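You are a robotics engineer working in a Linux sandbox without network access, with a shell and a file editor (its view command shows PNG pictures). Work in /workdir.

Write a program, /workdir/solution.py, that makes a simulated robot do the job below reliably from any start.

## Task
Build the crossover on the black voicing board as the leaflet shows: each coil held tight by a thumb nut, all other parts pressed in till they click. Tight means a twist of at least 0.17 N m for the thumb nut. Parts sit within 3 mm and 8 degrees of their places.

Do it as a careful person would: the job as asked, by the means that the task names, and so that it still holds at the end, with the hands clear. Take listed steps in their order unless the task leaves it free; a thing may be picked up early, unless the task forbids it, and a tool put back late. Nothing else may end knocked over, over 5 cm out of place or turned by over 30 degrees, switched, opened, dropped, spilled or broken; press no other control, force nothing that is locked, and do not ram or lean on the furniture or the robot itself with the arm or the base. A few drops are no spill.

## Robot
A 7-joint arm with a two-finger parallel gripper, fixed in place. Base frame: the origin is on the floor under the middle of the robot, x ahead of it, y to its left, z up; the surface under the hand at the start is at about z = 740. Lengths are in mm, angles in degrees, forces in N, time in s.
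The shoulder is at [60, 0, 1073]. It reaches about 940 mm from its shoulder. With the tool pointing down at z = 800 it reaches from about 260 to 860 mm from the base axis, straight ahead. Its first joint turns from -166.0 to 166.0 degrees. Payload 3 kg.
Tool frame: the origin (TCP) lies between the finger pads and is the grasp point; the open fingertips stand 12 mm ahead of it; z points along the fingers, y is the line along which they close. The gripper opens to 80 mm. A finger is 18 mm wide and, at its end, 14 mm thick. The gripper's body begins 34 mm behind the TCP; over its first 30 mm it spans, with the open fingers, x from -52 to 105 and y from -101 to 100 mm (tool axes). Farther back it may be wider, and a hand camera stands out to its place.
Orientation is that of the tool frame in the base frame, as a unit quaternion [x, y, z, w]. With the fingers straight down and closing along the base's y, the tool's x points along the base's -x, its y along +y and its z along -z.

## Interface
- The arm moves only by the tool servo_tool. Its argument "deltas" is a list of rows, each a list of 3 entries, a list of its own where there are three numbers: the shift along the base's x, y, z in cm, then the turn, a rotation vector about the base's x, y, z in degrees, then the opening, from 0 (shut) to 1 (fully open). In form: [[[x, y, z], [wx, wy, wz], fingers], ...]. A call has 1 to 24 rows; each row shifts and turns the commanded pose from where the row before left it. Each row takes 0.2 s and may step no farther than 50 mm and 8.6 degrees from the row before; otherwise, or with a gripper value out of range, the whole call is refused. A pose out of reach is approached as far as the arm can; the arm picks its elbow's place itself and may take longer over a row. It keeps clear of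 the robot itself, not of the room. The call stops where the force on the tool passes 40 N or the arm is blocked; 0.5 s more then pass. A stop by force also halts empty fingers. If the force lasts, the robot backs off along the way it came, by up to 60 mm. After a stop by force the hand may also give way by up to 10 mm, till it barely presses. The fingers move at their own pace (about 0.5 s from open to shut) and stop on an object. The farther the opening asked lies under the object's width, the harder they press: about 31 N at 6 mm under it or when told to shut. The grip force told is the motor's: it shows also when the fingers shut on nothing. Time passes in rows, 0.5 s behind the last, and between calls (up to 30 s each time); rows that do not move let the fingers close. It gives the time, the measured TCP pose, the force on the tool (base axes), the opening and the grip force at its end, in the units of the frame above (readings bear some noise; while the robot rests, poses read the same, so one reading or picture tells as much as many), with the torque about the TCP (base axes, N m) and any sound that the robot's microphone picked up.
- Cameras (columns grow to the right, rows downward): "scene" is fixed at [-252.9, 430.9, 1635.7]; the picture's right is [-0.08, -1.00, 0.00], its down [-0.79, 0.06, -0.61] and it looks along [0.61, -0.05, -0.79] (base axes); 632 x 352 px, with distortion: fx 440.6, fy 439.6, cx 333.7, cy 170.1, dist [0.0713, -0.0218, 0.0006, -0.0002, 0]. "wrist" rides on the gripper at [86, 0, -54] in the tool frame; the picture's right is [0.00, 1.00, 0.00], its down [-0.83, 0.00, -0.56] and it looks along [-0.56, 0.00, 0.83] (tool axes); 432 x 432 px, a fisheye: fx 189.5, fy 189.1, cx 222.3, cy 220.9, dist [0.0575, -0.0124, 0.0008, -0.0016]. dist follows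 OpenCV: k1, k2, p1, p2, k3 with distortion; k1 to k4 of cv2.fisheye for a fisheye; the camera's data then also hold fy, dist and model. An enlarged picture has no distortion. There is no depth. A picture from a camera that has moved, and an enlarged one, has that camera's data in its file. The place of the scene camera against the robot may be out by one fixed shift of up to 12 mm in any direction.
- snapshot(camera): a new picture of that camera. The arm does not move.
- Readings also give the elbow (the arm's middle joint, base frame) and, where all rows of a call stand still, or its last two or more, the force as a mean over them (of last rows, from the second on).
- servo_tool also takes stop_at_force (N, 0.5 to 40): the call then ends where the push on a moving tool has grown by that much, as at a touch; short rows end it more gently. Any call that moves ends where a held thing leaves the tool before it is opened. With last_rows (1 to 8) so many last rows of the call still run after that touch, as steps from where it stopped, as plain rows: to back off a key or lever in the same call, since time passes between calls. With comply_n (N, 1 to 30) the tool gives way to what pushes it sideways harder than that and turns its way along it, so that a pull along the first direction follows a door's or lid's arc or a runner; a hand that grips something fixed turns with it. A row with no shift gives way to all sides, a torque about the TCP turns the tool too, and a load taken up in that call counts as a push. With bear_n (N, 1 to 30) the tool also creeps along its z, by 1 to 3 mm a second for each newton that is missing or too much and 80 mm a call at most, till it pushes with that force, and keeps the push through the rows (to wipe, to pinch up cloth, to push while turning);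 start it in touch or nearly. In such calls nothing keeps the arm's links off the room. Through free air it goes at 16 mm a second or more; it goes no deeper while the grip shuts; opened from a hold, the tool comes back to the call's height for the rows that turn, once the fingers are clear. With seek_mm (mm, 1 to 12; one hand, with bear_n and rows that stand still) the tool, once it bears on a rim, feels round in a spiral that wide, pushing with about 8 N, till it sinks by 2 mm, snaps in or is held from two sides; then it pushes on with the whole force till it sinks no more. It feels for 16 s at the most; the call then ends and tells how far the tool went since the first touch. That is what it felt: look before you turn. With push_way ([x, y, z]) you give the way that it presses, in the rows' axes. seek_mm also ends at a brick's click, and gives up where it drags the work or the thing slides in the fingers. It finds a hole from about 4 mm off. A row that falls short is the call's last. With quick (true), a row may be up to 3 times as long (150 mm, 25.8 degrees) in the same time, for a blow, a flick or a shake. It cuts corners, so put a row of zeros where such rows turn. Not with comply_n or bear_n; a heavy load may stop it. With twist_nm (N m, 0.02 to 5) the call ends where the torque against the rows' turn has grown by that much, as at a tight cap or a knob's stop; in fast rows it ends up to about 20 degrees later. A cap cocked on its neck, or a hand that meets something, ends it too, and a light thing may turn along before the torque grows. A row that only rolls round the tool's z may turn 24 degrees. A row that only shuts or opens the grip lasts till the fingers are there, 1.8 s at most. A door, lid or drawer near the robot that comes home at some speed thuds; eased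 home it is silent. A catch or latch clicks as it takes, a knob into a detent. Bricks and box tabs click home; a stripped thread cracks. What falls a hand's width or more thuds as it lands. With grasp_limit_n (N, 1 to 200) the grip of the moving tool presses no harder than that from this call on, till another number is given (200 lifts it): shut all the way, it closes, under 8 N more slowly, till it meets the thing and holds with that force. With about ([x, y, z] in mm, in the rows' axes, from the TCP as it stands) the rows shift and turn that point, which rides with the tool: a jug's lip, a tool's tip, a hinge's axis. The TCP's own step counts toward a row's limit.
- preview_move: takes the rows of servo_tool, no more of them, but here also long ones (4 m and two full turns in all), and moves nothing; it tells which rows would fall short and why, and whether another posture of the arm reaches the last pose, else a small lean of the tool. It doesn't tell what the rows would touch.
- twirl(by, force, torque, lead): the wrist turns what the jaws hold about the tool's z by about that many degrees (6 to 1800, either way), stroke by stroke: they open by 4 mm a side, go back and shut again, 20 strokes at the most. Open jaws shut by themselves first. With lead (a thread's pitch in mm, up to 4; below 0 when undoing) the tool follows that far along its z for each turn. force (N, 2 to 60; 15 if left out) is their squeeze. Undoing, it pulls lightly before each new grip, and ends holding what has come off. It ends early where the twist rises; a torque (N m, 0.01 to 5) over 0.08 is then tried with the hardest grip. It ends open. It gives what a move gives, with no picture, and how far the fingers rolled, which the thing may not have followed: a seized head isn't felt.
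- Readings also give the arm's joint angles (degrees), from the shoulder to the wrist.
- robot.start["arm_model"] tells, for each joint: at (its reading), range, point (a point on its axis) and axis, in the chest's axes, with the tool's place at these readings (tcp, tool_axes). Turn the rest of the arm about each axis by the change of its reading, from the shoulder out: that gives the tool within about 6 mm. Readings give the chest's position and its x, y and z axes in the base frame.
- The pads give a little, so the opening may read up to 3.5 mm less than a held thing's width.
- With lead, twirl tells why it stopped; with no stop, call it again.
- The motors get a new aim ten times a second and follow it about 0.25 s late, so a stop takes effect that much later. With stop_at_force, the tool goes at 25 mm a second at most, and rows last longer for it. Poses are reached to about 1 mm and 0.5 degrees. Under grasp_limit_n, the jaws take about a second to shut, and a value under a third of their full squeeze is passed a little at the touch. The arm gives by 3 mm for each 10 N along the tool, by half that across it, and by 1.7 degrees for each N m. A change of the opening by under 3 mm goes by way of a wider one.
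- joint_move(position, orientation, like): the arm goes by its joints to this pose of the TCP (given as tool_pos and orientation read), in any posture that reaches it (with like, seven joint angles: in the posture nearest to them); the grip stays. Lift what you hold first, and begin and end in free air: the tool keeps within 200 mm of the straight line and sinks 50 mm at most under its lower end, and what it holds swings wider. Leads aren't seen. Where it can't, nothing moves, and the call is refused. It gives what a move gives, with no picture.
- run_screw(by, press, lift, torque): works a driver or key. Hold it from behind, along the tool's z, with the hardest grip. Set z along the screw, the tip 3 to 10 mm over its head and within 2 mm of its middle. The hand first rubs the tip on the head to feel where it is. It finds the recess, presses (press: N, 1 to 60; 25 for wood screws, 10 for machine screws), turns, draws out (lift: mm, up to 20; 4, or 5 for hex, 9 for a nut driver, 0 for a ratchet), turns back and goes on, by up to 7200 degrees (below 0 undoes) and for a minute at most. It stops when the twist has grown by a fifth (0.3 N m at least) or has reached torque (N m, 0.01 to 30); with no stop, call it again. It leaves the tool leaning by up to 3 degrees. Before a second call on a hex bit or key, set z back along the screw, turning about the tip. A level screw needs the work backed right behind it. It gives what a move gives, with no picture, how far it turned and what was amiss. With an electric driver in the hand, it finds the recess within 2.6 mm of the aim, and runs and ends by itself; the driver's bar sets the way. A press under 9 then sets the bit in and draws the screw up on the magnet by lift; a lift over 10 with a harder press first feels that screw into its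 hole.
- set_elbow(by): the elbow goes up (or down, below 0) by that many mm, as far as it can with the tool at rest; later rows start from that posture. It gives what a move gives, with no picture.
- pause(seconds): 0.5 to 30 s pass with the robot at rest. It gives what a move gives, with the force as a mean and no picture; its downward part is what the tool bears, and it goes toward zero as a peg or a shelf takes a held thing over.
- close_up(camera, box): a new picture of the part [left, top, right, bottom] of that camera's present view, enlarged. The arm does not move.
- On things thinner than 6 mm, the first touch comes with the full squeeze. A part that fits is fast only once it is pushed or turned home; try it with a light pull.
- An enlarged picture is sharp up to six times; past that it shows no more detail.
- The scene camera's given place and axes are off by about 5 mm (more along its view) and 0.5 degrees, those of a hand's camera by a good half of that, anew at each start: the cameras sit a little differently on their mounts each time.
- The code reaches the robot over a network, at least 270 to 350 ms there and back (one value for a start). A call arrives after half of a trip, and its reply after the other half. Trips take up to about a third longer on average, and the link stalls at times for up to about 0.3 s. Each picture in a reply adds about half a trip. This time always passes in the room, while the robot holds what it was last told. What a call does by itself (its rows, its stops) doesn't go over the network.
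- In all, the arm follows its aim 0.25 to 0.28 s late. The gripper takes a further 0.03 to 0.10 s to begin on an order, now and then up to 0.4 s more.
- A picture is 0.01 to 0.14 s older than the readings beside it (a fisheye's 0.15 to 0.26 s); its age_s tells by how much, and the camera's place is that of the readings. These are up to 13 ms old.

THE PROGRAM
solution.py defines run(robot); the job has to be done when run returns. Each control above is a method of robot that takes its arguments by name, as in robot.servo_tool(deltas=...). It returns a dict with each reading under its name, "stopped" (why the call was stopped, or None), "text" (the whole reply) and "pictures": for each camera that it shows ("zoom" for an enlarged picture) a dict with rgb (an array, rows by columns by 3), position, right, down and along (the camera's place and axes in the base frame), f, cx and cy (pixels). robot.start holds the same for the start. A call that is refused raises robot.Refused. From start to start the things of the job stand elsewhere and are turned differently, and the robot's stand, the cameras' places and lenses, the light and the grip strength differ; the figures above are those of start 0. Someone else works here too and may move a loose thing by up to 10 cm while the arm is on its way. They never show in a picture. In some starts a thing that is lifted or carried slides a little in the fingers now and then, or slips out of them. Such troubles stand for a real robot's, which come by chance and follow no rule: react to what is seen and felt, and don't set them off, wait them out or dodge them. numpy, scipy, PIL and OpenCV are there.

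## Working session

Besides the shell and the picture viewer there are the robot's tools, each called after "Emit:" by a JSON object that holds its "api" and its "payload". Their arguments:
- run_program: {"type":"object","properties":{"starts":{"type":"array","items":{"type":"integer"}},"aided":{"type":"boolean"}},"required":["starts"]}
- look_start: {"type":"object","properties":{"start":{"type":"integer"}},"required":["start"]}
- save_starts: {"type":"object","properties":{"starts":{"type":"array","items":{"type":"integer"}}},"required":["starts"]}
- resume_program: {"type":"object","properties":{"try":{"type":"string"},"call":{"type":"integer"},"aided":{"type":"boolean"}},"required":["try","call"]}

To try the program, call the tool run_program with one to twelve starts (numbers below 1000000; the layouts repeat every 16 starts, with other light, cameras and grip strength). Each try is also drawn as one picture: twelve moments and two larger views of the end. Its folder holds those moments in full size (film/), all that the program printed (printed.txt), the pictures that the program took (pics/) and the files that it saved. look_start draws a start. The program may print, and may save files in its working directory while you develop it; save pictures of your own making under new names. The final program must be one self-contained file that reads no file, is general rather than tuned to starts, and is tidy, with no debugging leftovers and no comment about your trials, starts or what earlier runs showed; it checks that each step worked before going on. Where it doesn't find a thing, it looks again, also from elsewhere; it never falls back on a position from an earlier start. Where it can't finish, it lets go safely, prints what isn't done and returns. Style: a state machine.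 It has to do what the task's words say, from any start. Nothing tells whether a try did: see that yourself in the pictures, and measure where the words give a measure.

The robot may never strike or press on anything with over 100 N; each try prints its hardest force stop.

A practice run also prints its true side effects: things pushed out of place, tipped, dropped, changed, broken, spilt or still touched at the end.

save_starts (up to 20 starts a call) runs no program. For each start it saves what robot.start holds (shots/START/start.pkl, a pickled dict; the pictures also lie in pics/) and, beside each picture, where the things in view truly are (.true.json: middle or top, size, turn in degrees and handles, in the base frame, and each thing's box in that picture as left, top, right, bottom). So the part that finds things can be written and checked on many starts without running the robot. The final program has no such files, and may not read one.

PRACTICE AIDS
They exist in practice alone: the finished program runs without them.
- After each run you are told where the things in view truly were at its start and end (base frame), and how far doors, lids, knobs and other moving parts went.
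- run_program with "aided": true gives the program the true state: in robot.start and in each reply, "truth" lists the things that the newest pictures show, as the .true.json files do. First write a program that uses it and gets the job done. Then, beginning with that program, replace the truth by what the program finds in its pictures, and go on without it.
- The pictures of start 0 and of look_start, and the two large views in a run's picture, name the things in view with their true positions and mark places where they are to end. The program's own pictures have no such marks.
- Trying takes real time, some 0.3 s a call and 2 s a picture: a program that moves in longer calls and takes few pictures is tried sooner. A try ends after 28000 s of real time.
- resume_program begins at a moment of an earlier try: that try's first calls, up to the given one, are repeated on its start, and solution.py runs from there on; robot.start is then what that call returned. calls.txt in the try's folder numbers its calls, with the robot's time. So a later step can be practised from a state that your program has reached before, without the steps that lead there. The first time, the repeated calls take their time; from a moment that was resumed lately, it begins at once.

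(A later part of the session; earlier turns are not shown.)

```bash
cd /workdir && cat src/a_geometry.py src/b_things.py src/c_view.py
```

```text
"""Builds the two-way crossover on the voicing board, step by step as the leaflet shows.

Lengths are in mm and angles in degrees. A pose is a 4x4 matrix in the base frame.
The board's frame has u to the right, v toward the leaflet and its origin in the middle of the top face.
"""
from contextlib import suppress
from dataclasses import dataclass
from functools import reduce
from itertools import islice, product

import cv2
import numpy as np
from scipy.optimize import least_squares
from scipy.spatial import cKDTree
from scipy.spatial.transform import Rotation

X, Y, Z = np.eye(3)


# ---------------------------------------------------------------- geometry

def pose(rotation=np.eye(3), position=(0, 0, 0)):
    """Pose(s) from rotation matrices and positions; leading axes broadcast."""
    rotation, position = np.asarray(rotation, float), np.asarray(position, float)
    out = np.zeros(np.broadcast_shapes(rotation.shape[:-2], position.shape[:-1]) + (4, 4))
    out[..., :3, :3], out[..., :3, 3], out[..., 3, 3] = rotation, position, 1
    return out


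def shift(x=0, y=0, z=0):
    return pose(position=(x, y, z))


def rotation(vector):
    vector = np.asarray(vector, float)
    return Rotation.from_rotvec(vector.reshape(-1, 3), degrees=True).as_matrix().reshape(vector.shape + (3,))


def turn(axis, degrees):
    return pose(rotation(np.multiply.outer(degrees, axis)))


def rotvec(matrix):
    return Rotation.from_matrix(matrix[..., :3, :3]).as_rotvec(degrees=True)


def inverse(frame):
    back = np.swapaxes(frame[..., :3, :3], -1, -2)
    return pose(back, -(back @ frame[..., :3, 3:])[..., 0])


def place(frame, points):
    return np.asarray(points, float) @ np.swapaxes(frame[..., :3, :3], -1, -2) + (
        frame[:3, 3] if frame.ndim == 2 else frame[..., None, :3, 3])


def nudged(frame, step):
    """The pose shifted by step[:3] and turned about its own origin by step[3:], both in base axes."""
    step = np.asarray(step, float)
    return pose(rotation(step[..., 3:]) @ frame[..., :3, :3], frame[..., :3, 3] + step[..., :3])


def raised(frame, height):
    return shift(z=height) @ frame


def unit(vector):
    return vector / (np.linalg.norm(vector, axis=-1, keepdims=True) + 1e-9)


def dot(a, b):
    return np.sum(a * b, -1, keepdims=True)


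def wrap(degrees, low=-180):
    return (degrees - low) % 360 + low


def heading(vector):
    return np.degrees(np.arctan2(vector[..., 1], vector[..., 0]))


def angle(a, b):
    return np.degrees(np.arccos(np.clip(np.sum(unit(a) * unit(b), -1), -1, 1)))


def apart(a, b):
    return np.linalg.norm(a[..., :3, 3] - b[..., :3, 3], axis=-1)


def turned_by(a, b):
    """The angle between the orientations of two poses."""
    return np.degrees(np.arccos(np.clip((np.sum(a[..., :3, :3] * b[..., :3, :3], (-1, -2)) - 1) / 2, -1, 1)))


def about_origin(frame, turns):
    """A pose turned in base axes about its own origin."""
    return pose(turns[..., :3, :3] @ frame[:3, :3], frame[:3, 3])


def circle(count):
    steps = np.arange(count) * 2 * np.pi / count
    return np.c_[np.cos(steps), np.sin(steps), 0 * steps]


def grid(*axes):
    return np.stack(np.meshgrid(*axes, indexing="ij"), -1).reshape(-1, len(axes))


def span(low, high, step):
    return np.linspace(low, high, int(np.ceil((high - low) / step)) + 1)


def shell(low, high, step):
    """Points on the surface of a box."""
    points = grid(*(span(a, b, step) for a, b in zip(low, high)))
    return points[(np.isclose(points, low) | np.isclose(points, high)).any(1)]


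# ---------------------------------------------------------------- shapes

class Solid:
    """A box (three sizes) or an upright cylinder (diameter and height) round a centre."""

    def __init__(self, size, centre=(0, 0, 0)):
        self.round = len(size) == 2
        self.half = np.array([size[0], size[-2], size[-1]]) / 2
        self.centre = np.array(centre, float)

    def crossing(self, points, ways, grow=0.0):
        """Where rays enter and leave the solid, as multiples of their ways."""
        start, half, ways = points - self.centre, self.half + grow, ways + 1e-9
        near, far = (-half * np.sign(ways) - start) / ways, (half * np.sign(ways) - start) / ways
        if self.round:
            a, b = np.sum(ways[..., :2] ** 2, -1), np.sum(start[..., :2] * ways[..., :2], -1)
            root = np.sqrt(np.maximum(b * b - a * (np.sum(start[..., :2] ** 2, -1) - half[0] ** 2), 0))
            return np.maximum(near[..., 2], (-b - root) / a), np.minimum(far[..., 2], (root - b) / a)
        return reduce(np.maximum, near.T).T, reduce(np.minimum, far.T).T

    def holds(self, points, grow=0.0):
        off = abs(points - self.centre)
        if self.round:
            off[..., 0], off[..., 1] = np.hypot(off[..., 0], off[..., 1]), 0
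        return (off < self.half + grow).all(-1)

    def hides(self, points, eye, grow=-0.2):
        near, far = self.crossing(points, eye - points, grow)
        return np.maximum(near, 0) < np.minimum(far, 1)

    def edges(self, step):
        if self.round:
            return [ring(self.centre + side * self.half * Z, self.half[0], step) for side in (-1, 1)]
        corners = self.centre + self.half * np.array(list(product((-1, 1), repeat=3)))
        return [line(a, b, step) for a in corners for b in corners if (a < b).sum() == 1 and (a <= b).all()]

    def flanks(self, eye, step):
        """The two straight sides of a cylinder's outline, for each eye."""
        towards = (eye - self.centre) * (1, 1, 0)
        inward = np.minimum(self.half[0] / (np.linalg.norm(towards, axis=-1, keepdims=True) + 1e-9), 1)
        across = np.cross(Z, unit(towards)) * np.sqrt(1 - inward ** 2)
        axis = line(self.centre - self.half * Z, self.centre + self.half * Z, step)[:, :3]
        return np.concatenate([axis + self.half[0] * (unit(towards) * inward + side * across) for side in (-1, 1)], -2)

    def skin(self, step):
        points = shell(-self.half, self.half, step)
        if self.round:
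            points[:, :2] = unit(points[:, :2]) * abs(points[:, :2]).max(1, keepdims=True)
        return points + self.centre


def line(start, end, step):
    """Points along an edge, each followed by the piece of edge that it stands for."""
    count = max(2, round(np.linalg.norm(np.subtract(end, start)) / step))
    piece = np.subtract(end, start) / count
    return np.c_[start + np.outer(np.arange(count) + 0.5, piece), np.tile(piece, (count, 1))]


def ring(centre, radius, step):
    spokes = circle(max(12, round(2 * np.pi * radius / step))) * radius
    return np.c_[centre + spokes, np.cross(Z, spokes) * 2 * np.pi / len(spokes)]


def loop(corners, step):
    return np.vstack([line(a, b, step) for a, b in zip(corners, np.roll(corners, -1, 0))])


def patch(points, normals):
    """Points on a part's surface, each followed by the normal there."""
    return np.c_[points, np.broadcast_to(normals, np.shape(points))]


def faces(solid, step):
    """Patches all over a box, away from its edges."""
    points = solid.skin(step) - solid.centre
    outer = abs(points) > solid.half - 0.1
    return patch(points + solid.centre, np.sign(points) * outer)[outer.sum(1) == 1]


def belt(radius, heights):
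    return np.vstack([patch(circle(16) * radius + Z * z, circle(16)) for z in heights])


def lids(radii, heights):
    return np.vstack([patch(circle(12) * r + Z * z, Z * np.sign(z)) for r in radii for z in heights])


@dataclass(frozen=True)
class Paint:
    """Log ratios of red and of blue to green, against the table's, and whether it stands out dark or pale."""
    red: float
    blue: float
    dark: bool = False
    pale: bool = False


COPPER, BRASS, BLACK = Paint(0.6, -0.42), Paint(0.2, -0.9), Paint(0.01, 0.02, dark=True)
LEG = 7


@dataclass(eq=False)
class Kind:
    """What one sort of part looks like. Its frame lies in the middle of the body, z up as it sits on the board."""
    name: str
    body: Solid
    solids: list
    paints: dict
    marks: list
    rests: tuple = (Z,)     # the directions that may point up when it lies still
    pitch: float = 0        # between its two legs, if it has any
    hold: Solid = None      # what the fingers meet, if not the whole body

    def __post_init__(self):
        self.step = np.clip(self.body.half.sum() / 16, 2, 8)
        self.legs = [Solid((2, LEG), (side * self.pitch / 2, 0, -self.body.half[2] - LEG / 2))
                     for side in (-1, 1) if self.pitch]
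        self.edges = np.vstack([edge for solid in self.solids for edge in solid.edges(self.step)] + self.marks)
        self.hull = self.body.skin(2 * self.step)
        self.skin = np.vstack([self.hull] + [leg.skin(4) for leg in self.legs])
        self.spins = self.body.round and not self.pitch

    def outline(self, eye, legs):
        """Points and pieces of the edges, for eyes given in the part's frame."""
        edges = [np.broadcast_to(self.edges, (len(eye),) + self.edges.shape)]
        for solid in self.solids + self.legs * legs:
            if solid.round and solid.half[2] > 1.5:
                points = solid.flanks(eye, self.step)
                edges.append(np.concatenate([points, 0 * points + 4 * solid.half * Z / points.shape[1]], -1))
        edges = np.concatenate(edges, 1)
        return edges[..., :3], edges[..., 3:]

    def hides(self, points, eye):
        return np.any([solid.hides(points, eye) for solid in self.solids], 0)


def coil(name, diameter, height, paint):
    ends = (-height / 2, height / 2)
    flanges = [Solid((diameter, 2), Z * (z - np.sign(z))) for z in ends]
    winding = Solid((diameter - 5.6, height - 4))
    return Kind(name, Solid((diameter, height)), flanges + [winding],
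                {paint: lids((0.2 * diameter, 0.4 * diameter), ends), COPPER: belt(winding.half[0], (-height / 5, 0))},
                [ring(Z * z, 3.5, 1) for z in ends], (Z, X))


def resistor(name, paint):
    seams = [loop([(x, -5.8, -5.8), (x, 5.8, -5.8), (x, 5.8, 5.8), (x, -5.8, 5.8)], 2.5) for x in (-22, 22)]
    return Kind(name, Solid((56, 12, 12)), [Solid((55.4, 11.6, 11.6))], {paint: faces(Solid((44, 12, 12)), 4)}, seams)


def terminal():
    screws = [ring((x, 0, 12), 3.5, 1.5) for x in (-5.2, 5.2)]
    mouths = [loop([(x - 3, y, 0), (x + 3, y, 0), (x + 3, y, 7), (x - 3, y, 7)], 2) for x in (-5.1, 5.1) for y in (-7, 7)]
    body = Solid((22, 14, 24))
    plastic = faces(body, 2.5)
    x, y, z = plastic[:, :3].T
    bare = ~((abs(abs(x) - 5.1) < 4) & np.where(z > 11, abs(y) < 4, abs(z - 3.5) < 4))
    return Kind("terminal block", body, [Solid((21.5, 13.5, 23.5))], {Paint(-0.6, -0.38): plastic[bare][::2]},
                screws + mouths, (Z, Y, X, -Z))


def thumb_nut():
    knurl, collar = Solid((24.3, 8.6), Z * 2.4), Solid((14, 5), -Z * 4.5)
    return Kind("thumb nut", Solid((25, 14)), [knurl, collar],
                {BRASS: np.vstack([lids((4, 10), (7, -2)), belt(12.2, (0, 2, 4))])},
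                [ring(Z * z, 4.3, 1.5) for z in (-7, 7)], (Z, -Z, X), hold=knurl)


def box_capacitor(name, size, pitch, paint):
    body = Solid(size)
    return Kind(name, body, [Solid(np.subtract(size, 0.6))], {paint: faces(body, 5)}, [], (Z, Y, X, -Z), pitch)


def round_capacitor():
    sleeve = np.vstack([belt(12.5, (-16, -10, 0, 10, 16)), lids((11,), (19,)), lids((4, 9), (-19,))])
    return Kind("round capacitor", Solid((25, 38)), [Solid((24.8, 37.2))], {BLACK: sleeve},
                [ring(Z * 19, 9.9, 2)], (Z, Y, -Z), 10)


def leaflet():
    sheet = Solid((423, 307, 1), (0, 153.5, -0.5))
    panels = ([(79, 12, 0), (191, 12, 0), (191, 81, 0), (79, 81, 0)], [(-61, 39, 0), (43, 9, 0), (62, 62, 0), (-38, 91, 0)])
    return Kind("leaflet", sheet, [sheet], {Paint(0.02, -0.04): faces(sheet, 30)}, [loop(p, 6) for p in panels])


# ---------------------------------------------------------------- the bench and the leaflet's steps

BOARD = (320, 200, 18)
RINGS = ((-108, 60, 29.6), (-25, 60, 24.6), (45, 60, 19.6))                     # u, v, radius
SOCKETS = ((-75, -6, 44, 22, 30), (-8, -6, 34, 18, 22.5), (50, -6, 28, 15, 15),  # u, v, length, width, pitch
           (122, 62, 24, 18, 10), (122, 2, 24, 18, 10))
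FRAMES = {"LOW": (-136, -2), "IN": (-136, -50), "HIGH": (136, -56)}
CLIPS = ((-68, -68), (2, -68), (72, -68))
SOCKET_TOP, FRAME_TOP, CLIP_TOP, STUD_OVER_COIL = 8, 9, 13, 12.5
TRAY = Solid((140, 170, 15), (274, 25, -10.5))
TABLE = ((-490, -240), (465, 330))                                               # the working area's corners
TEST_GEAR = Solid((260, 700, 95), (-635, 100, 29.5))

WHITE_RESISTOR = resistor("white resistor", Paint(0.01, -0.01, pale=True))
GREEN_RESISTOR = resistor("green resistor", Paint(-0.27, -0.2))
TERMINAL, NUT, ROUND_CAPACITOR = terminal(), thumb_nut(), round_capacitor()
COILS = (coil("cream coil", 56, 26, Paint(0.04, -0.13)), coil("orange coil", 46, 22, Paint(0.42, -0.5)),
         coil("grey coil", 36, 19, Paint(-0.01, 0.02)))
BOX_CAPACITORS = (box_capacitor("red capacitor", (42, 20, 32), 30, Paint(0.8, -0.04)),
                  box_capacitor("blue capacitor", (32, 16, 26), 22.5, Paint(-0.32, 0.48)),
                  box_capacitor("yellow capacitor", (26, 13, 21), 15, Paint(0.1, -0.95)))
KINDS = (WHITE_RESISTOR, GREEN_RESISTOR, TERMINAL, NUT, ROUND_CAPACITOR, *COILS, *BOX_CAPACITORS)
LEAFLET, LEAFLET_LEAN = leaflet(), 30


@dataclass(eq=False)
class Slot:
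    """A part's place on the board; entry is how far above its seat the part first meets its holder."""
    name: str
    kind: Kind
    u: float
    v: float
    floor: float
    entry: float

    def seat(self, board):
        return board @ shift(self.u, self.v, self.floor + self.kind.body.half[2])

    def seats(self, board):
        """The seat in all turns that are alike."""
        return self.seat(board) @ turn(Z, np.arange(0, 360, 30 if self.kind.spins else 180))


def leaflet_steps():
    """All places, in the order of the leaflet's steps."""
    resistors = (WHITE_RESISTOR, GREEN_RESISTOR, WHITE_RESISTOR)
    studs = [(f"L{i + 1}", kind, u, v, 2 * kind.body.half[2]) for i, (kind, (u, v, _)) in enumerate(zip(COILS, RINGS))]
    capacitors = BOX_CAPACITORS + (ROUND_CAPACITOR,) * 2
    return ([Slot(f"R{i + 1}", kind, *at, 4, CLIP_TOP - 4) for i, (kind, at) in enumerate(zip(resistors, CLIPS))]
            + [Slot(name, TERMINAL, *at, 0, FRAME_TOP) for name, at in FRAMES.items()]
            + [Slot(name, kind, u, v, 0, height + STUD_OVER_COIL) for name, kind, u, v, height in studs]
            + [Slot(name, NUT, u, v, height, STUD_OVER_COIL) for name, _, u, v, height in studs]
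            + [Slot(f"C{i + 1}", kind, *at[:2], SOCKET_TOP, LEG) for i, (kind, at) in enumerate(zip(capacitors, SOCKETS))])


def fixtures():
    """All that is fixed to the bench, in the board's frame."""
    def block(u, v, *size):
        return Solid(size, (u, v, size[-1] / 2))

    return ([Solid(BOARD, -Z * BOARD[2] / 2), TRAY, TEST_GEAR]
            + [block(u, v, length, width, SOCKET_TOP) for u, v, length, width, _ in SOCKETS]
            + [block(u, v, 28, 20, FRAME_TOP) for u, v in FRAMES.values()]
            + [block(u + side * 26, v, 10, 20, CLIP_TOP) for u, v in CLIPS for side in (-1, 1)]
            + [block(u, v, 6, 2 * kind.body.half[2] + STUD_OVER_COIL) for kind, (u, v, _) in zip(COILS, RINGS)])


CAMERA = pose(np.array([[0, 1, 0], [-0.8269, 0, -0.5623], [-0.5623, 0, 0.8269]]).T, (86, 0, -54))
PAD = (9, -10, 12)              # a finger pad's half width, and where it begins and ends along the tool's z
PALM = -34


def finger_solids(opening):
    return [Solid((width, thickness, high - low), (0, side * (opening + thickness) / 2, (low + high) / 2))
            for side in (-1, 1) for width, thickness, low, high in ((18, 14, -6, 12), (20, 19, -16, -6), (22, 24, PALM, -16))]


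HAND_BODY = (Solid((48, 202, 40), (0, 0, -54)), Solid((66, 214, 46), (0, 0, -92)), Solid((34, 42, 42), (-36, 0, -65)))
CAMERA_BODY = np.vstack([place(CAMERA, Solid((32, 30, 30), -Z * 19).skin(6)), Solid((70, 18, 30), (60, 0, -88)).skin(9)])
WRIST = np.vstack([Solid((184, 55), -Z * 137).skin(25), Solid((124, 140), -Z * 230).skin(25)])

# ---------------------------------------------------------------- pictures

def blur(image, sigma):
    return cv2.GaussianBlur(image, (0, 0), sigma)


def sample(image, pixels):
    """Bilinear samples of an image at pixels of any shape; zero outside of it."""
    flat = np.ascontiguousarray(pixels, np.float32).reshape(-1, 2)
    padded = np.resize(flat, (len(flat) // 1024 + 1, 1024, 2))
    values = cv2.remap(image, padded, None, cv2.INTER_LINEAR).reshape(padded.size // 2, -1)
    return values[:len(flat)].reshape(pixels.shape[:-1] + image.shape[2:])


def peak(response):
    """Column and row of a map's maximum, between the pixels, and its value."""
    row, column = np.unravel_index(response.argmax(), response.shape)
    padded = np.pad(response, 1, mode="reflect")
    lines = padded[row + 1, column:column + 3], padded[row:row + 3, column + 1]
    offsets = [0.5 * (a - c) / min(a - 2 * b + c, -1e-9) for a, b, c in lines]
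    return np.add((column, row), offsets), response[row, column]


class Lens:
    """Where a camera stands and how it projects."""

    def __init__(self, picture):
        left, _, right = np.linalg.svd(np.array([picture[k] for k in ("right", "down", "along")], float).T)
        self.given = self.pose = pose(left @ right, picture["position"])
        self.focal = np.array([picture["f"], picture.get("fy", picture["f"])])
        self.middle = np.array([picture["cx"], picture["cy"]]) - 0.4
        self.model, self.dist = picture.get("model"), picture.get("dist")

    def grain(self, point):
        """The width of a pixel at a point."""
        return max((point - self.pose[:3, 3]) @ self.pose[:3, 2], 50) / self.focal[0]

    def project(self, points):
        local = (points - self.pose[:3, 3]) @ self.pose[:3, :3]
        plane, k = local[..., :2], self.dist
        if self.model == "fisheye":
            radius = np.linalg.norm(plane, axis=-1, keepdims=True) + 1e-9
            theta = np.arctan2(radius, local[..., 2:])
            plane = plane / radius * theta * np.polyval([*k[::-1], 1], np.minimum(theta, 1.5) ** 2)
        else:
            plane = plane / np.maximum(local[..., 2:], 1e-3)
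            if k is not None:
                plane = plane * np.polyval([k[1], k[0], 1], np.minimum(np.sum(plane ** 2, -1, keepdims=True), 2))
        return plane * self.focal + self.middle


class View(Lens):
    """A picture as log brightness and two colour ratios, which shadows hardly change."""

    def __init__(self, picture, mount=np.eye(4), cast=0, tool=None, opening=None):
        super().__init__(picture)
        self.pose, self.tool, self.opening = self.given @ mount, tool, opening
        red, green, blue = np.log(picture["rgb"].astype(np.float32) + 12).transpose(2, 0, 1)
        self.image = np.dstack([(red + green + blue) / 3, red - green, blue - green]) - np.float32(cast)
        self.size = np.array(red.shape[::-1])

    def shows(self, points, margin=2):
        pixels = self.project(points)
        inside = (pixels >= margin) & (pixels < self.size - 1 - margin)
        return inside[..., 0] & inside[..., 1]

    def behind_fingers(self, points):
        back = inverse(self.tool)
        points, eye = place(back, points), place(back, self.pose[:3, 3])
        return np.any([solid.hides(points, eye, -0.8) for solid in finger_solids(self.opening)], 0)

    def flatten(self, frame, us, vs):
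        """The picture laid on the plane z = 0 of a frame, rows along v and columns along u, and the plane's points."""
        points = place(frame, grid(vs, us, [0])[:, [1, 0, 2]]).reshape(len(vs), len(us), 3)
        pixels = self.project(points).astype(np.float32)
        return cv2.remap(self.image, pixels, None, cv2.INTER_LINEAR, borderMode=cv2.BORDER_REPLICATE), points


def contrast(image, fine, coarse):
    return blur(image, fine) - blur(image, coarse)


def board_pattern(res, yaw):
    """The empty board's bright and dark marks, turned by yaw, and the area that they cover."""
    steps = np.arange(-(210 // res), 210 // res + 1) * res
    u, v, _ = place(turn(Z, -yaw), grid(steps, steps, [0])[:, [1, 0, 2]]).reshape(len(steps), -1, 3).transpose(2, 0, 1)
    marks = np.where((abs(u) < BOARD[0] / 2) & (abs(v) < BOARD[1] / 2), 0.0, 0.5)
    for su, sv, length, width, _ in SOCKETS:
        marks[(abs(u - su) < length / 2) & (abs(v - sv) < width / 2)] = 1.2
    for ru, rv, radius in RINGS:
        marks[abs(np.hypot(u - ru, v - rv) - radius) < res / 2] = 0.5
    marks[(abs(u) < 68) & (abs(v + 91) < 4)] = 0.5
    marks, area = contrast(marks, 1, 20 / res), (abs(u) < BOARD[0] / 2 + 12) & (abs(v) < BOARD[1] / 2 + 12)
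    return ((marks - marks[area].mean()) * area).astype(np.float32), area.astype(np.float32)


def find_board(view, around, reach, yaws, res):
    """The best match of the board within reach of a point, and how good it is (0 to 1)."""
    steps = [np.arange(-r - 210, r + 211, res) for r in reach]
    flat, points = view.flatten(pose(position=around), *steps)
    image = np.clip(contrast(flat[..., 0], 1, 20 / res), -0.5, 0.5) * view.shows(points).astype(np.float32)
    matches = []
    for yaw in yaws:
        marks, area = board_pattern(res, yaw)
        match = cv2.matchTemplate(image, marks, cv2.TM_CCORR) / np.linalg.norm(marks)
        at, score = peak(match / np.sqrt(cv2.matchTemplate(image ** 2, area, cv2.TM_CCORR) + 5))
        matches.append((score, yaw, *(at * res - reach)))
    score, yaw, dx, dy = max(matches)
    return pose(position=around) @ shift(dx, dy) @ turn(Z, yaw), score


def board_marks(view, board, reach):
    """Pairs of a point on the board and its pixel, for the rings and socket holes that a view shows."""
    marks = [((u, v, 0), radius + 3, lambda r, radius=radius: np.exp(-((r - radius) / 0.8) ** 2), 0.35)
             for u, v, radius in RINGS]
    marks += [((u + side * pitch / 2, v, SOCKET_TOP), 3.5, lambda r: np.tanh((r - 1.3) * 2), 0.6)
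              for u, v, _, _, pitch in SOCKETS for side in (-1, 1) if reach < pitch / 2]
    pairs, res = [], 0.25
    for point, half, profile, least in marks:
        frame = board @ shift(*point)
        inner, outer = (np.arange(-round(h / res), round(h / res) + 1) * res for h in (half, half + reach))
        flat, points = view.flatten(frame, outer, outer)
        pattern = profile(np.hypot(*np.meshgrid(inner, inner))).astype(np.float32)
        at, score = peak(cv2.matchTemplate(contrast(flat[..., 0], 0.5, 12), pattern, cv2.TM_CCOEFF_NORMED))
        offset = at * res - reach
        if score > least and abs(offset).max() < reach - res and view.shows(points).mean() > 0.9:
            pairs.append((*point, *view.project(place(frame, [*offset, 0]))))
    return np.reshape(pairs, (-1, 5))


def calibrate(views, board):
    """The board's pose and the error of the camera's mount, from views of the board; also the misfit left."""
    def model(x):
        return nudged(board, [*x[:3], 0, 0, x[3]]), nudged(np.eye(4), x[4:])

    def misfit(x):
        frame, mount = model(x)
        errors = [x[4:] / (200, 200, 200, 20, 20, 20)]
        for view, pairs in zip(views, seen):
            view.pose = view.given @ mount
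            errors.append(view.grain(frame[:3, 3]) * (view.project(place(frame, pairs[:, :3])) - pairs[:, 3:]).ravel())
        return np.concatenate(errors)

    x = np.zeros(10)
    for reach, loss, scale in ((16, "soft_l1", 0.5), (4, "soft_l1", 0.2), (2.5, "cauchy", 0.2)):
        seen = [board_marks(view, model(x)[0], reach) for view in views]
        x = least_squares(misfit, x, loss=loss, f_scale=scale).x
        errors = misfit(x)
    return *model(x), np.median(abs(errors)) if len(errors) > 50 else np.inf
```

```bash
cd /workdir && cat src/d_match.py src/e_bench.py
```

```text
# ---------------------------------------------------------------- finding parts

SURE, LIKELY, FAINT = 0.42, 0.25, 0.14       # ratings of a match


class Sight:
    """A view prepared for matching: how well each pixel fits each slant of edge, and each paint."""
    SLANTS = 12

    def __init__(self, view, target, res=0.75, held=False):
        self.view, self.held = view, held
        self.scale = min(1.0, view.grain(target) / res)
        self.res = view.grain(target) / self.scale
        self.image = cv2.resize(view.image, None, fx=self.scale, fy=self.scale, interpolation=cv2.INTER_AREA)
        dx, dy = (cv2.Sobel(blur(self.image, 0.7), cv2.CV_32F, *order, scale=0.125) for order in ((1, 0), (0, 1)))
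        cos, sin = np.sum(dx * dx - dy * dy, -1), np.sum(2 * dx * dy, -1)
        power = np.hypot(cos, sin) + 1e-9
        sharp = np.maximum(np.sqrt(power) - 0.8 * blur(np.sqrt(power), 2.5), 0)
        self.sharp = sharp / (sharp + 0.01)
        cos, sin = (blur(part * self.sharp / power, 0.8) for part in (cos, sin))
        slants = np.arange(self.SLANTS) * 2 * np.pi / self.SLANTS
        self.edges = np.stack([cos * np.cos(a) + sin * np.sin(a) for a in slants]).astype(np.float32)
        self.painted = {}

    def standing_out(self, operation, width):
        kernel = np.ones((int(width / self.res) | 1,) * 2, np.uint8)
        return cv2.morphologyEx(blur(self.image[..., 0], 1), operation, kernel)

    def paint(self, paint):
        if paint not in self.painted:
            colour, tint = np.array([paint.red, paint.blue], np.float32), self.image[..., 1:]
            share = np.clip(tint @ colour / (colour @ colour), 0.6, 1.5)
            spread = (0.16 if paint.dark else 0.06) + 0.2 * np.linalg.norm(colour) * share
            fit = np.exp(-np.sum((tint - share[..., None] * colour) ** 2, -1) / spread ** 2 / 2)
            if paint.dark and not self.held:
                fit *= np.clip((self.standing_out(cv2.MORPH_BLACKHAT, 43) - 0.55) / 0.3, 0, 1)
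            if paint.pale and not self.held:
                fit *= np.clip((self.standing_out(cv2.MORPH_TOPHAT, 24) - 0.05) / 0.08, 0, 1)
            self.painted[paint] = fit
        return self.painted[paint]

    def cells(self, pixels):
        """Indices into a flattened map."""
        column, row = np.rint((pixels + 0.5) * self.scale - 0.5).astype(np.int64).T
        return (row * self.image.shape[1] + column).T

    def visible(self, kind, frames, local):
        """Base-frame points and whether each is in sight, for points of a part at several poses."""
        eye, points = self.view.pose[:3, 3], place(frames, local)
        seen = ~kind.hides(local, place(inverse(frames), [eye])) & self.view.shows(points)
        return points, seen & ~self.view.behind_fingers(points) if self.held else seen

    def outline(self, kind, frames, legs=True):
        """Points of a part's edges, their pixels, the normals there and their weights."""
        local, pieces = kind.outline(place(inverse(frames), [self.view.pose[:3, 3]]), legs)
        points, seen = self.visible(kind, frames, local)
        pixels = self.view.project(points)
        along = self.view.project(place(frames, local + pieces)) - pixels
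        return points, pixels, unit(along[..., ::-1] * (1, -1)), seen * np.linalg.norm(along, axis=-1)

    def scores(self, kind, frames, offsets, legs=True):
        """For each pose and each offset from it, how well all four sides and all paints fit: 0 to about 0.8."""
        eye, middle = self.view.pose[:3, 3], frames[:, :3, 3].mean(0)
        moves = self.cells(self.view.project(middle + offsets) - self.view.project(middle) + 0.5 / self.scale - 0.5)

        def sums(values, cells, weights):
            return np.array([w[..., used] @ values.take(c[used, None] + moves, mode="clip") for c, w, used
                             in zip(cells, weights.astype(np.float32), weights.any(1))])

        _, pixels, normals, weights = self.outline(kind, frames, legs)
        outward = heading(normals) + 180 * (np.sum(normals * (pixels - self.view.project(frames[:, None, :3, 3])), -1) < 0)
        main = np.angle(np.sum(weights * np.exp(4j * np.radians(outward)), 1, keepdims=True), deg=True) / 4
        weights = weights[:, None] * (np.rint((outward - main) / 90)[:, None] % 4 == np.arange(4)[:, None])
        weights *= self.view.grain(middle)
        slant = np.rint(outward / 180 * self.SLANTS).astype(int) % self.SLANTS
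        lengths = weights.sum(2, keepdims=True) + 1e-6
        sides = np.maximum(sums(self.edges, self.cells(pixels) + slant * self.sharp.size, weights) / lengths, 0)
        score = np.exp(np.sum(np.log(sides + 0.05) * lengths ** 0.5, 1) / np.sum(lengths ** 0.5, 1)) - 0.05
        score *= np.minimum(lengths.sum(1) / (3 * kind.body.half.sum()), 1)
        for paint, local in kind.paints.items():
            points, seen = self.visible(kind, frames, local[:, :3])
            facing = np.sum(unit(eye - points) * (place(frames, local[:, :3] + local[:, 3:]) - points), -1)
            weights = (seen * np.maximum(facing - 0.2, 0))[:, None]
            share = (sums(self.paint(paint), self.cells(self.view.project(points)), weights) + 0.3) / (weights.sum(2, keepdims=True) + 0.5)
            score *= np.minimum(share[:, 0] / 0.6, 1)
        return score


def spread(step, *reaches):
    """Offsets on a grid that reaches so far along each axis."""
    return grid(*(span(-reach, reach, step) for reach in reaches))


def match(sights, kind, frames, offsets, legs=True):
    """The rating and the pose of the best of some poses, each tried at all offsets."""
    scores = np.mean([sight.scores(kind, frames, offsets, legs) for sight in sights], 0)
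    best, offset = np.unravel_index(scores.argmax(), scores.shape)
    return scores.max(), pose(position=offsets[offset]) @ frames[best]


def rating(sights, kind, frame, legs=True):
    return float(np.mean([sight.scores(kind, frame[None], np.zeros((1, 3)), legs) for sight in sights]))


def refine(sights, kind, frame, slack, axes=np.eye(3), legs=True, reaches=(2.0, 1.2, 0.7, 0.5)):
    """Pulls a pose onto the nearest edges; slack says how far it may shift along and turn about the axes."""
    basis, state = np.kron(np.eye(2), axes) * slack, np.zeros(6)
    for reach in reaches:
        now, system, pull = nudged(frame, basis @ state), np.eye(6), -state
        for sight in sights:
            view = sight.view
            points, pixels, normals, weights = (a[0] for a in sight.outline(kind, now[None], legs))
            size = view.grain(now[:3, 3])
            steps = np.linspace(-reach, reach, 21) * max(1, size / 0.35)
            profile = pixels[:, None] + normals[:, None] * steps[:, None] / size
            strength = np.linalg.norm(sample(view.image, profile + normals[:, None] * 0.8)
                                      - sample(view.image, profile - normals[:, None] * 0.8), axis=-1)
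            tops = (strength[:, 1:-1] >= strength[:, :-2]) & (strength[:, 1:-1] > strength[:, 2:])
            worth = tops * strength[:, 1:-1] / (strength[:, 1:-1] + 0.06) * np.exp(-(steps[1:-1] / steps[-1]) ** 2)
            gaps, trust = steps[1:-1][worth.argmax(1)], worth.max(1) ** 2 * weights * size / 0.5
            moves = np.stack([(basis[:3, k] + np.cross(np.radians(basis[3:, k]), points - now[:3, 3])) for k in range(6)])
            slopes = np.sum((view.project(points + moves * 1e-3) - pixels) * normals, -1).T * size * 1e3
            system, pull = system + slopes.T @ (slopes * trust[:, None]), pull + slopes.T @ (gaps * trust)
        state = state + np.linalg.solve(system, pull)
    return nudged(frame, basis @ state)


def upended(up):
    """The least turn that brings a direction of a part to the top."""
    return turn(unit(np.cross(up, Z)) if abs(up[2]) < 0.999 else X, angle(up, Z))


def resting(kind, turns, point, legs=True):
    """Poses with these turns whose lowest point lies on the level of a point."""
    skin = kind.skin if legs else kind.hull
    return pose(turns[..., :3, :3], point - np.multiply.outer(np.min(turns[..., 2, :3] @ skin.T, -1), Z))


def rest_turns(kind, ups, step=10):
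    turns = []
    for up in ups:
        level = abs(up[2]) > 0.999
        turns += [turn(Z, yaw) @ upended(up) for yaw in ([0] if level and kind.body.round else range(0, 180 if level else 360, step))]
    return np.array(turns)


def spot(sight, kind, turns, tiles, least):
    """Rated poses of all parts of a kind that a view shows on some tiles, which are 40 mm wide."""
    probes = tiles[:, None] + spread(4, 20, 20, 0) + Z * kind.body.half[2]
    cells, shown = sight.cells(sight.view.project(probes)), sight.view.shows(probes)
    promising = np.ones(len(tiles), bool)
    for paint in kind.paints:
        reach = np.ones((int(kind.body.half[0] * 2.6 / sight.res) if paint is COPPER else 1,) * 2, np.uint8)
        promise = cv2.dilate(blur(sight.paint(paint), 1 if paint is COPPER else 2), reach)
        promising &= (promise.take(cells, mode="clip") * shown).max(1) > 0.45
    found = []
    for tile in tiles[promising]:
        score, frame = match([sight], kind, resting(kind, turns, tile, legs=False), spread(1.5, 22, 22, 0), legs=False)
        if score > least / 2:
            around = about_origin(frame, turn(Z, span(-6, 6, 3)))
            found.append(match([sight], kind, around, spread(1, 5, 5, 0), legs=False))
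    return [(score, frame) for score, frame in found if score > least]


def polish(sights, kind, frame, axes, ways, steps):
    """Climbs to the best rating by turns about some axes and shifts along some ways, in ever smaller steps."""
    for step in steps:
        turns = pose(rotation(spread(1, *[1] * len(axes)) @ np.reshape(axes, (-1, 3)) * step * 3)) if len(axes) else np.eye(4)[None]
        offsets = spread(1, *[3] * len(ways)) @ np.array(ways) * step / 2
        frame = match(sights, kind, about_origin(frame, turns), offsets, legs=False)[1]
    return frame


def any_turn(kind):
    """Turns of a part to all sides, about 14 degrees apart."""
    index = np.arange(220)
    height = 1 - (index + 0.5) / 110
    ups = np.c_[np.sqrt(1 - height[:, None] ** 2) * np.c_[np.cos(2.4 * index), np.sin(2.4 * index)], height]
    tilts = inverse(np.array([upended(up) for up in ups]))
    return (tilts[:, None] @ turn(Z, [0] if kind.body.round else np.arange(0, 180, 15))).reshape(-1, 4, 4)


def locate(views, kind, frame, floor, tumbled):
    """The rating and the exact pose of a part that two views show near a pose: upright on a floor, unless tumbled."""
    sights, ups = [Sight(view, frame[:3, 3]) for view in views], kind.rests if tumbled else [Z]
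    frame = match(sights, kind, resting(kind, rest_turns(kind, ups, 6), floor, legs=False), spread(1, 9, 9, 0), legs=False)[1]
    frame = polish(sights, kind, frame, [Z], [X, Y], (0.8, 0.5))
    flat = refine(sights, kind, frame, (3, 3, 0, 0, 0, 8), legs=False)
    score = rating(sights, kind, flat, legs=False)
    if not tumbled or (score > SURE and (flat[2, 2] > 0.99 or not kind.body.round)):
        return score, flat
    coarse, middle = [Sight(view, floor, res=1.4) for view in views], np.r_[frame[:2, 3], floor[2] + kind.body.half.min() + 6]
    starts = [match(coarse, kind, pose(turns[:, :3, :3], middle), spread(2, 12, 12, 14), legs=False)
              for turns in np.array_split(any_turn(kind), 10)]
    starts = [flat] + [start for _, start in sorted(starts, key=lambda start: -start[0])[:4]]
    frames = [refine(sights, kind, polish(sights, kind, start, [X, Y, Z], [X, Y, Z], (2, 1.4, 1, 0.6)), (3, 3, 3, 8, 8, 8), legs=False)
              for start in starts]
    rated = [(rating(sights, kind, frame, legs=False) - 0.06, frame) for frame in frames]
    return max([(score, flat)] + rated, key=lambda pair: pair[0])


def find_legs(views, kind, frame):
    """How well the legs of a part that lies on its side are seen, and its pose with the legs where they are."""
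    turns = turn(Z, np.arange(0, 180, 3) if kind.body.round else [0])
    frames = np.concatenate([frame @ turns, frame @ turn(X, 180) @ turns])
    legs = Kind("legs", kind.body, [kind.body], {}, [], pitch=kind.pitch)
    fits = 0
    for view in views:
        sight = Sight(view, frame[:3, 3], res=0.35)
        local = np.concatenate([leg.flanks(place(inverse(frames), [view.pose[:3, 3]]), 0.7) for leg in kind.legs], 1)
        points, seen = sight.visible(legs, frames, local)
        pixels = view.project(points)
        slant = np.rint((heading(view.project(place(frames, local + Z)) - pixels) + 90) / 180 * Sight.SLANTS).astype(int)
        cells = sight.cells(pixels[:, None] + spread(1, 2, 2)[:, None] * 0.3 / view.grain(frame[:3, 3]))
        fit = sight.edges.take(cells + (slant % Sight.SLANTS * sight.sharp.size)[:, None], mode="clip")
        fits = fits + np.sum(fit * seen[:, None], 2).max(1) / (seen.sum(1) + 10) / len(views)
    return fits.max(), frames[fits.argmax()]


def find_leaflet(views, table):
    """The pose of the leaflet's sheet, which leans back behind the board, and its rating."""
    sights = [Sight(view, table[:3, 3], res=2.5) for view in views]
    leans = turn(Z, span(-21, 21, 3)) @ turn(X, 90 - LEAFLET_LEAN)
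    found = [match(sights, LEAFLET, table @ shift(u, v) @ leans, spread(3, 12, 12, 0))
             for u, v in grid(span(-168, 168, 24), span(130, 298, 24))]
    frame = refine(sights, LEAFLET, max(found, key=lambda f: f[0])[1], (9, 9, 0, 0, 0, 3), reaches=(3, 2, 1, 1))
    return frame, rating(sights, LEAFLET, frame) * len(sights)

# ---------------------------------------------------------------- what stands where

@dataclass(eq=False)
class Part:
    kind: Kind
    frame: np.ndarray
    score: float = 1.0
    slot: Slot = None

    def gap(self, other):
        """The least distance between this part and another."""
        return cKDTree(place(self.frame, self.kind.skin)).query(place(other.frame, other.kind.skin))[0].min()

    def overlaps(self, other):
        """Whether the two would fill much of the same room."""
        return any(b.kind.body.holds(place(inverse(b.frame) @ a.frame, a.kind.hull * 0.7)).mean() > 0.1
                   for a, b in ((self, other), (other, self)) if apart(a.frame, b.frame) < 60)


class Relief:
    """The height of all things over the bench, on a 1 mm grid in the board's frame."""
    CORNER, SHAPE = np.array([-770, -430]), (1000, 1400)

    def __init__(self, board, heights=None):
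        self.board, self.back = board, inverse(board)
        self.heights = np.full(self.SHAPE, -BOARD[2], np.float32) if heights is None else heights

    def stamp(self, solid, frame):
        corners = place(self.back @ frame, solid.centre + solid.half * np.array(list(product((-1, 1), repeat=3))))
        low, high = (np.clip(np.rint(edge(corners[:, :2], 0)) - self.CORNER, 0, np.flip(self.SHAPE) - 1).astype(int)
                     for edge in (np.min, np.max))
        cells = grid(range(low[0], high[0] + 1), range(low[1], high[1] + 1))
        local = inverse(frame) @ self.board
        near, far = solid.crossing(place(local, np.c_[cells + self.CORNER, np.zeros(len(cells))]), -local[:3, 2], 0.2)
        column, row = cells[near < far].T
        self.heights[row, column] = np.maximum(self.heights[row, column], -near[near < far])

    def widened(self, margin):
        return Relief(self.board, cv2.dilate(self.heights, cv2.getStructuringElement(cv2.MORPH_ELLIPSE, (2 * margin + 1,) * 2)))

    def flooded(self, level):
        return Relief(self.board, np.maximum(self.heights, level))

    def depth(self, points):
        """How far points, given in the board's frame, lie under the relief."""
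        cells = np.clip(np.rint(points[..., :2] - self.CORNER).astype(int), 0, np.flip(self.SHAPE) - 1)
        return self.heights[cells[..., 1], cells[..., 0]] - points[..., 2]

    def sinking(self, frames, cloud):
        """How far a cloud of points must rise at each pose to be clear; below 0 it is clear by that much."""
        if frames.ndim > 2 and len(frames) > 100:
            return np.concatenate([self.sinking(some, cloud) for some in np.array_split(frames, len(frames) // 50)])
        return self.depth(place(self.back @ frames, cloud)).max(-1)


class Bench:
    def __init__(self, board):
        self.board, self.leaflet, self.parts = board, None, []
        self.rebuild()

    def rebuild(self):
        self.back, self.table = inverse(self.board), raised(self.board, -BOARD[2])
        self.fixed = Relief(self.board)
        for solid in fixtures():
            self.fixed.stamp(solid, self.board)
        if self.leaflet is None:
            self.fixed.stamp(Solid((900, 307, 400), (0, 153.5, -200)), self.table @ shift(y=110) @ turn(X, 90 - LEAFLET_LEAN))
        else:
            self.fixed.stamp(Solid((429, 310, 200), (0, 153.5, -98)), self.leaflet)

    def relief(self, without=None):
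        relief = Relief(self.board, self.fixed.heights.copy())
        for part in self.parts:
            for solid in [part.kind.body, *part.kind.legs] * (part is not without):
                relief.stamp(solid, part.frame)
        return relief

    def loose(self, kind=None):
        return [part for part in self.parts if part.slot is None and kind in (None, part.kind)]

    def ground(self, points):
        """The points of the table, the tray or the board that lie under some points."""
        local = place(self.back, points) * (1, 1, 0) - Z * BOARD[2]
        for solid in fixtures()[:2]:
            over = (abs(local - solid.centre)[..., :2] < solid.half[:2]).all(-1)
            local[..., 2] = np.where(over, solid.centre[2] + solid.half[2], local[..., 2])
        return place(self.board, local)

    def tiles(self):
        return self.ground(place(self.board, grid(*(span(low + 15, high - 15, 40) for low, high in zip(*TABLE)), [0])))

    def hides(self, points, eye):
        """Whether the leaflet or a fitted part stands between some points and an eye."""
        hidden = np.zeros(points.shape[:-1], bool)
        screens = [(part.kind, part.frame) for part in self.parts if part.slot] + [(LEAFLET, self.leaflet)]
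        for kind, frame in screens:
            if frame is not None:
                hidden |= kind.body.hides(place(inverse(frame), points), place(inverse(frame), eye), 1)
        return hidden

    def on_board(self, part):
        return (abs(place(self.back, part.frame[:3, 3])[:2]) < np.divide(BOARD[:2], 2)).all()

    def allows(self, kind, frame):
        """Whether a loose part could be there: on the table and inside nothing that is fixed or fitted."""
        at = place(self.back, frame[:3, 3])[:2]
        inside = self.fixed.depth(place(self.back @ frame, kind.hull)) > 5
        fitted = any(apart(frame, part.frame) < part.kind.body.half.min() + 6 for part in self.parts if part.slot)
        return (at > TABLE[0]).all() and (at < TABLE[1]).all() and inside.mean() < 0.08 and not fitted
```

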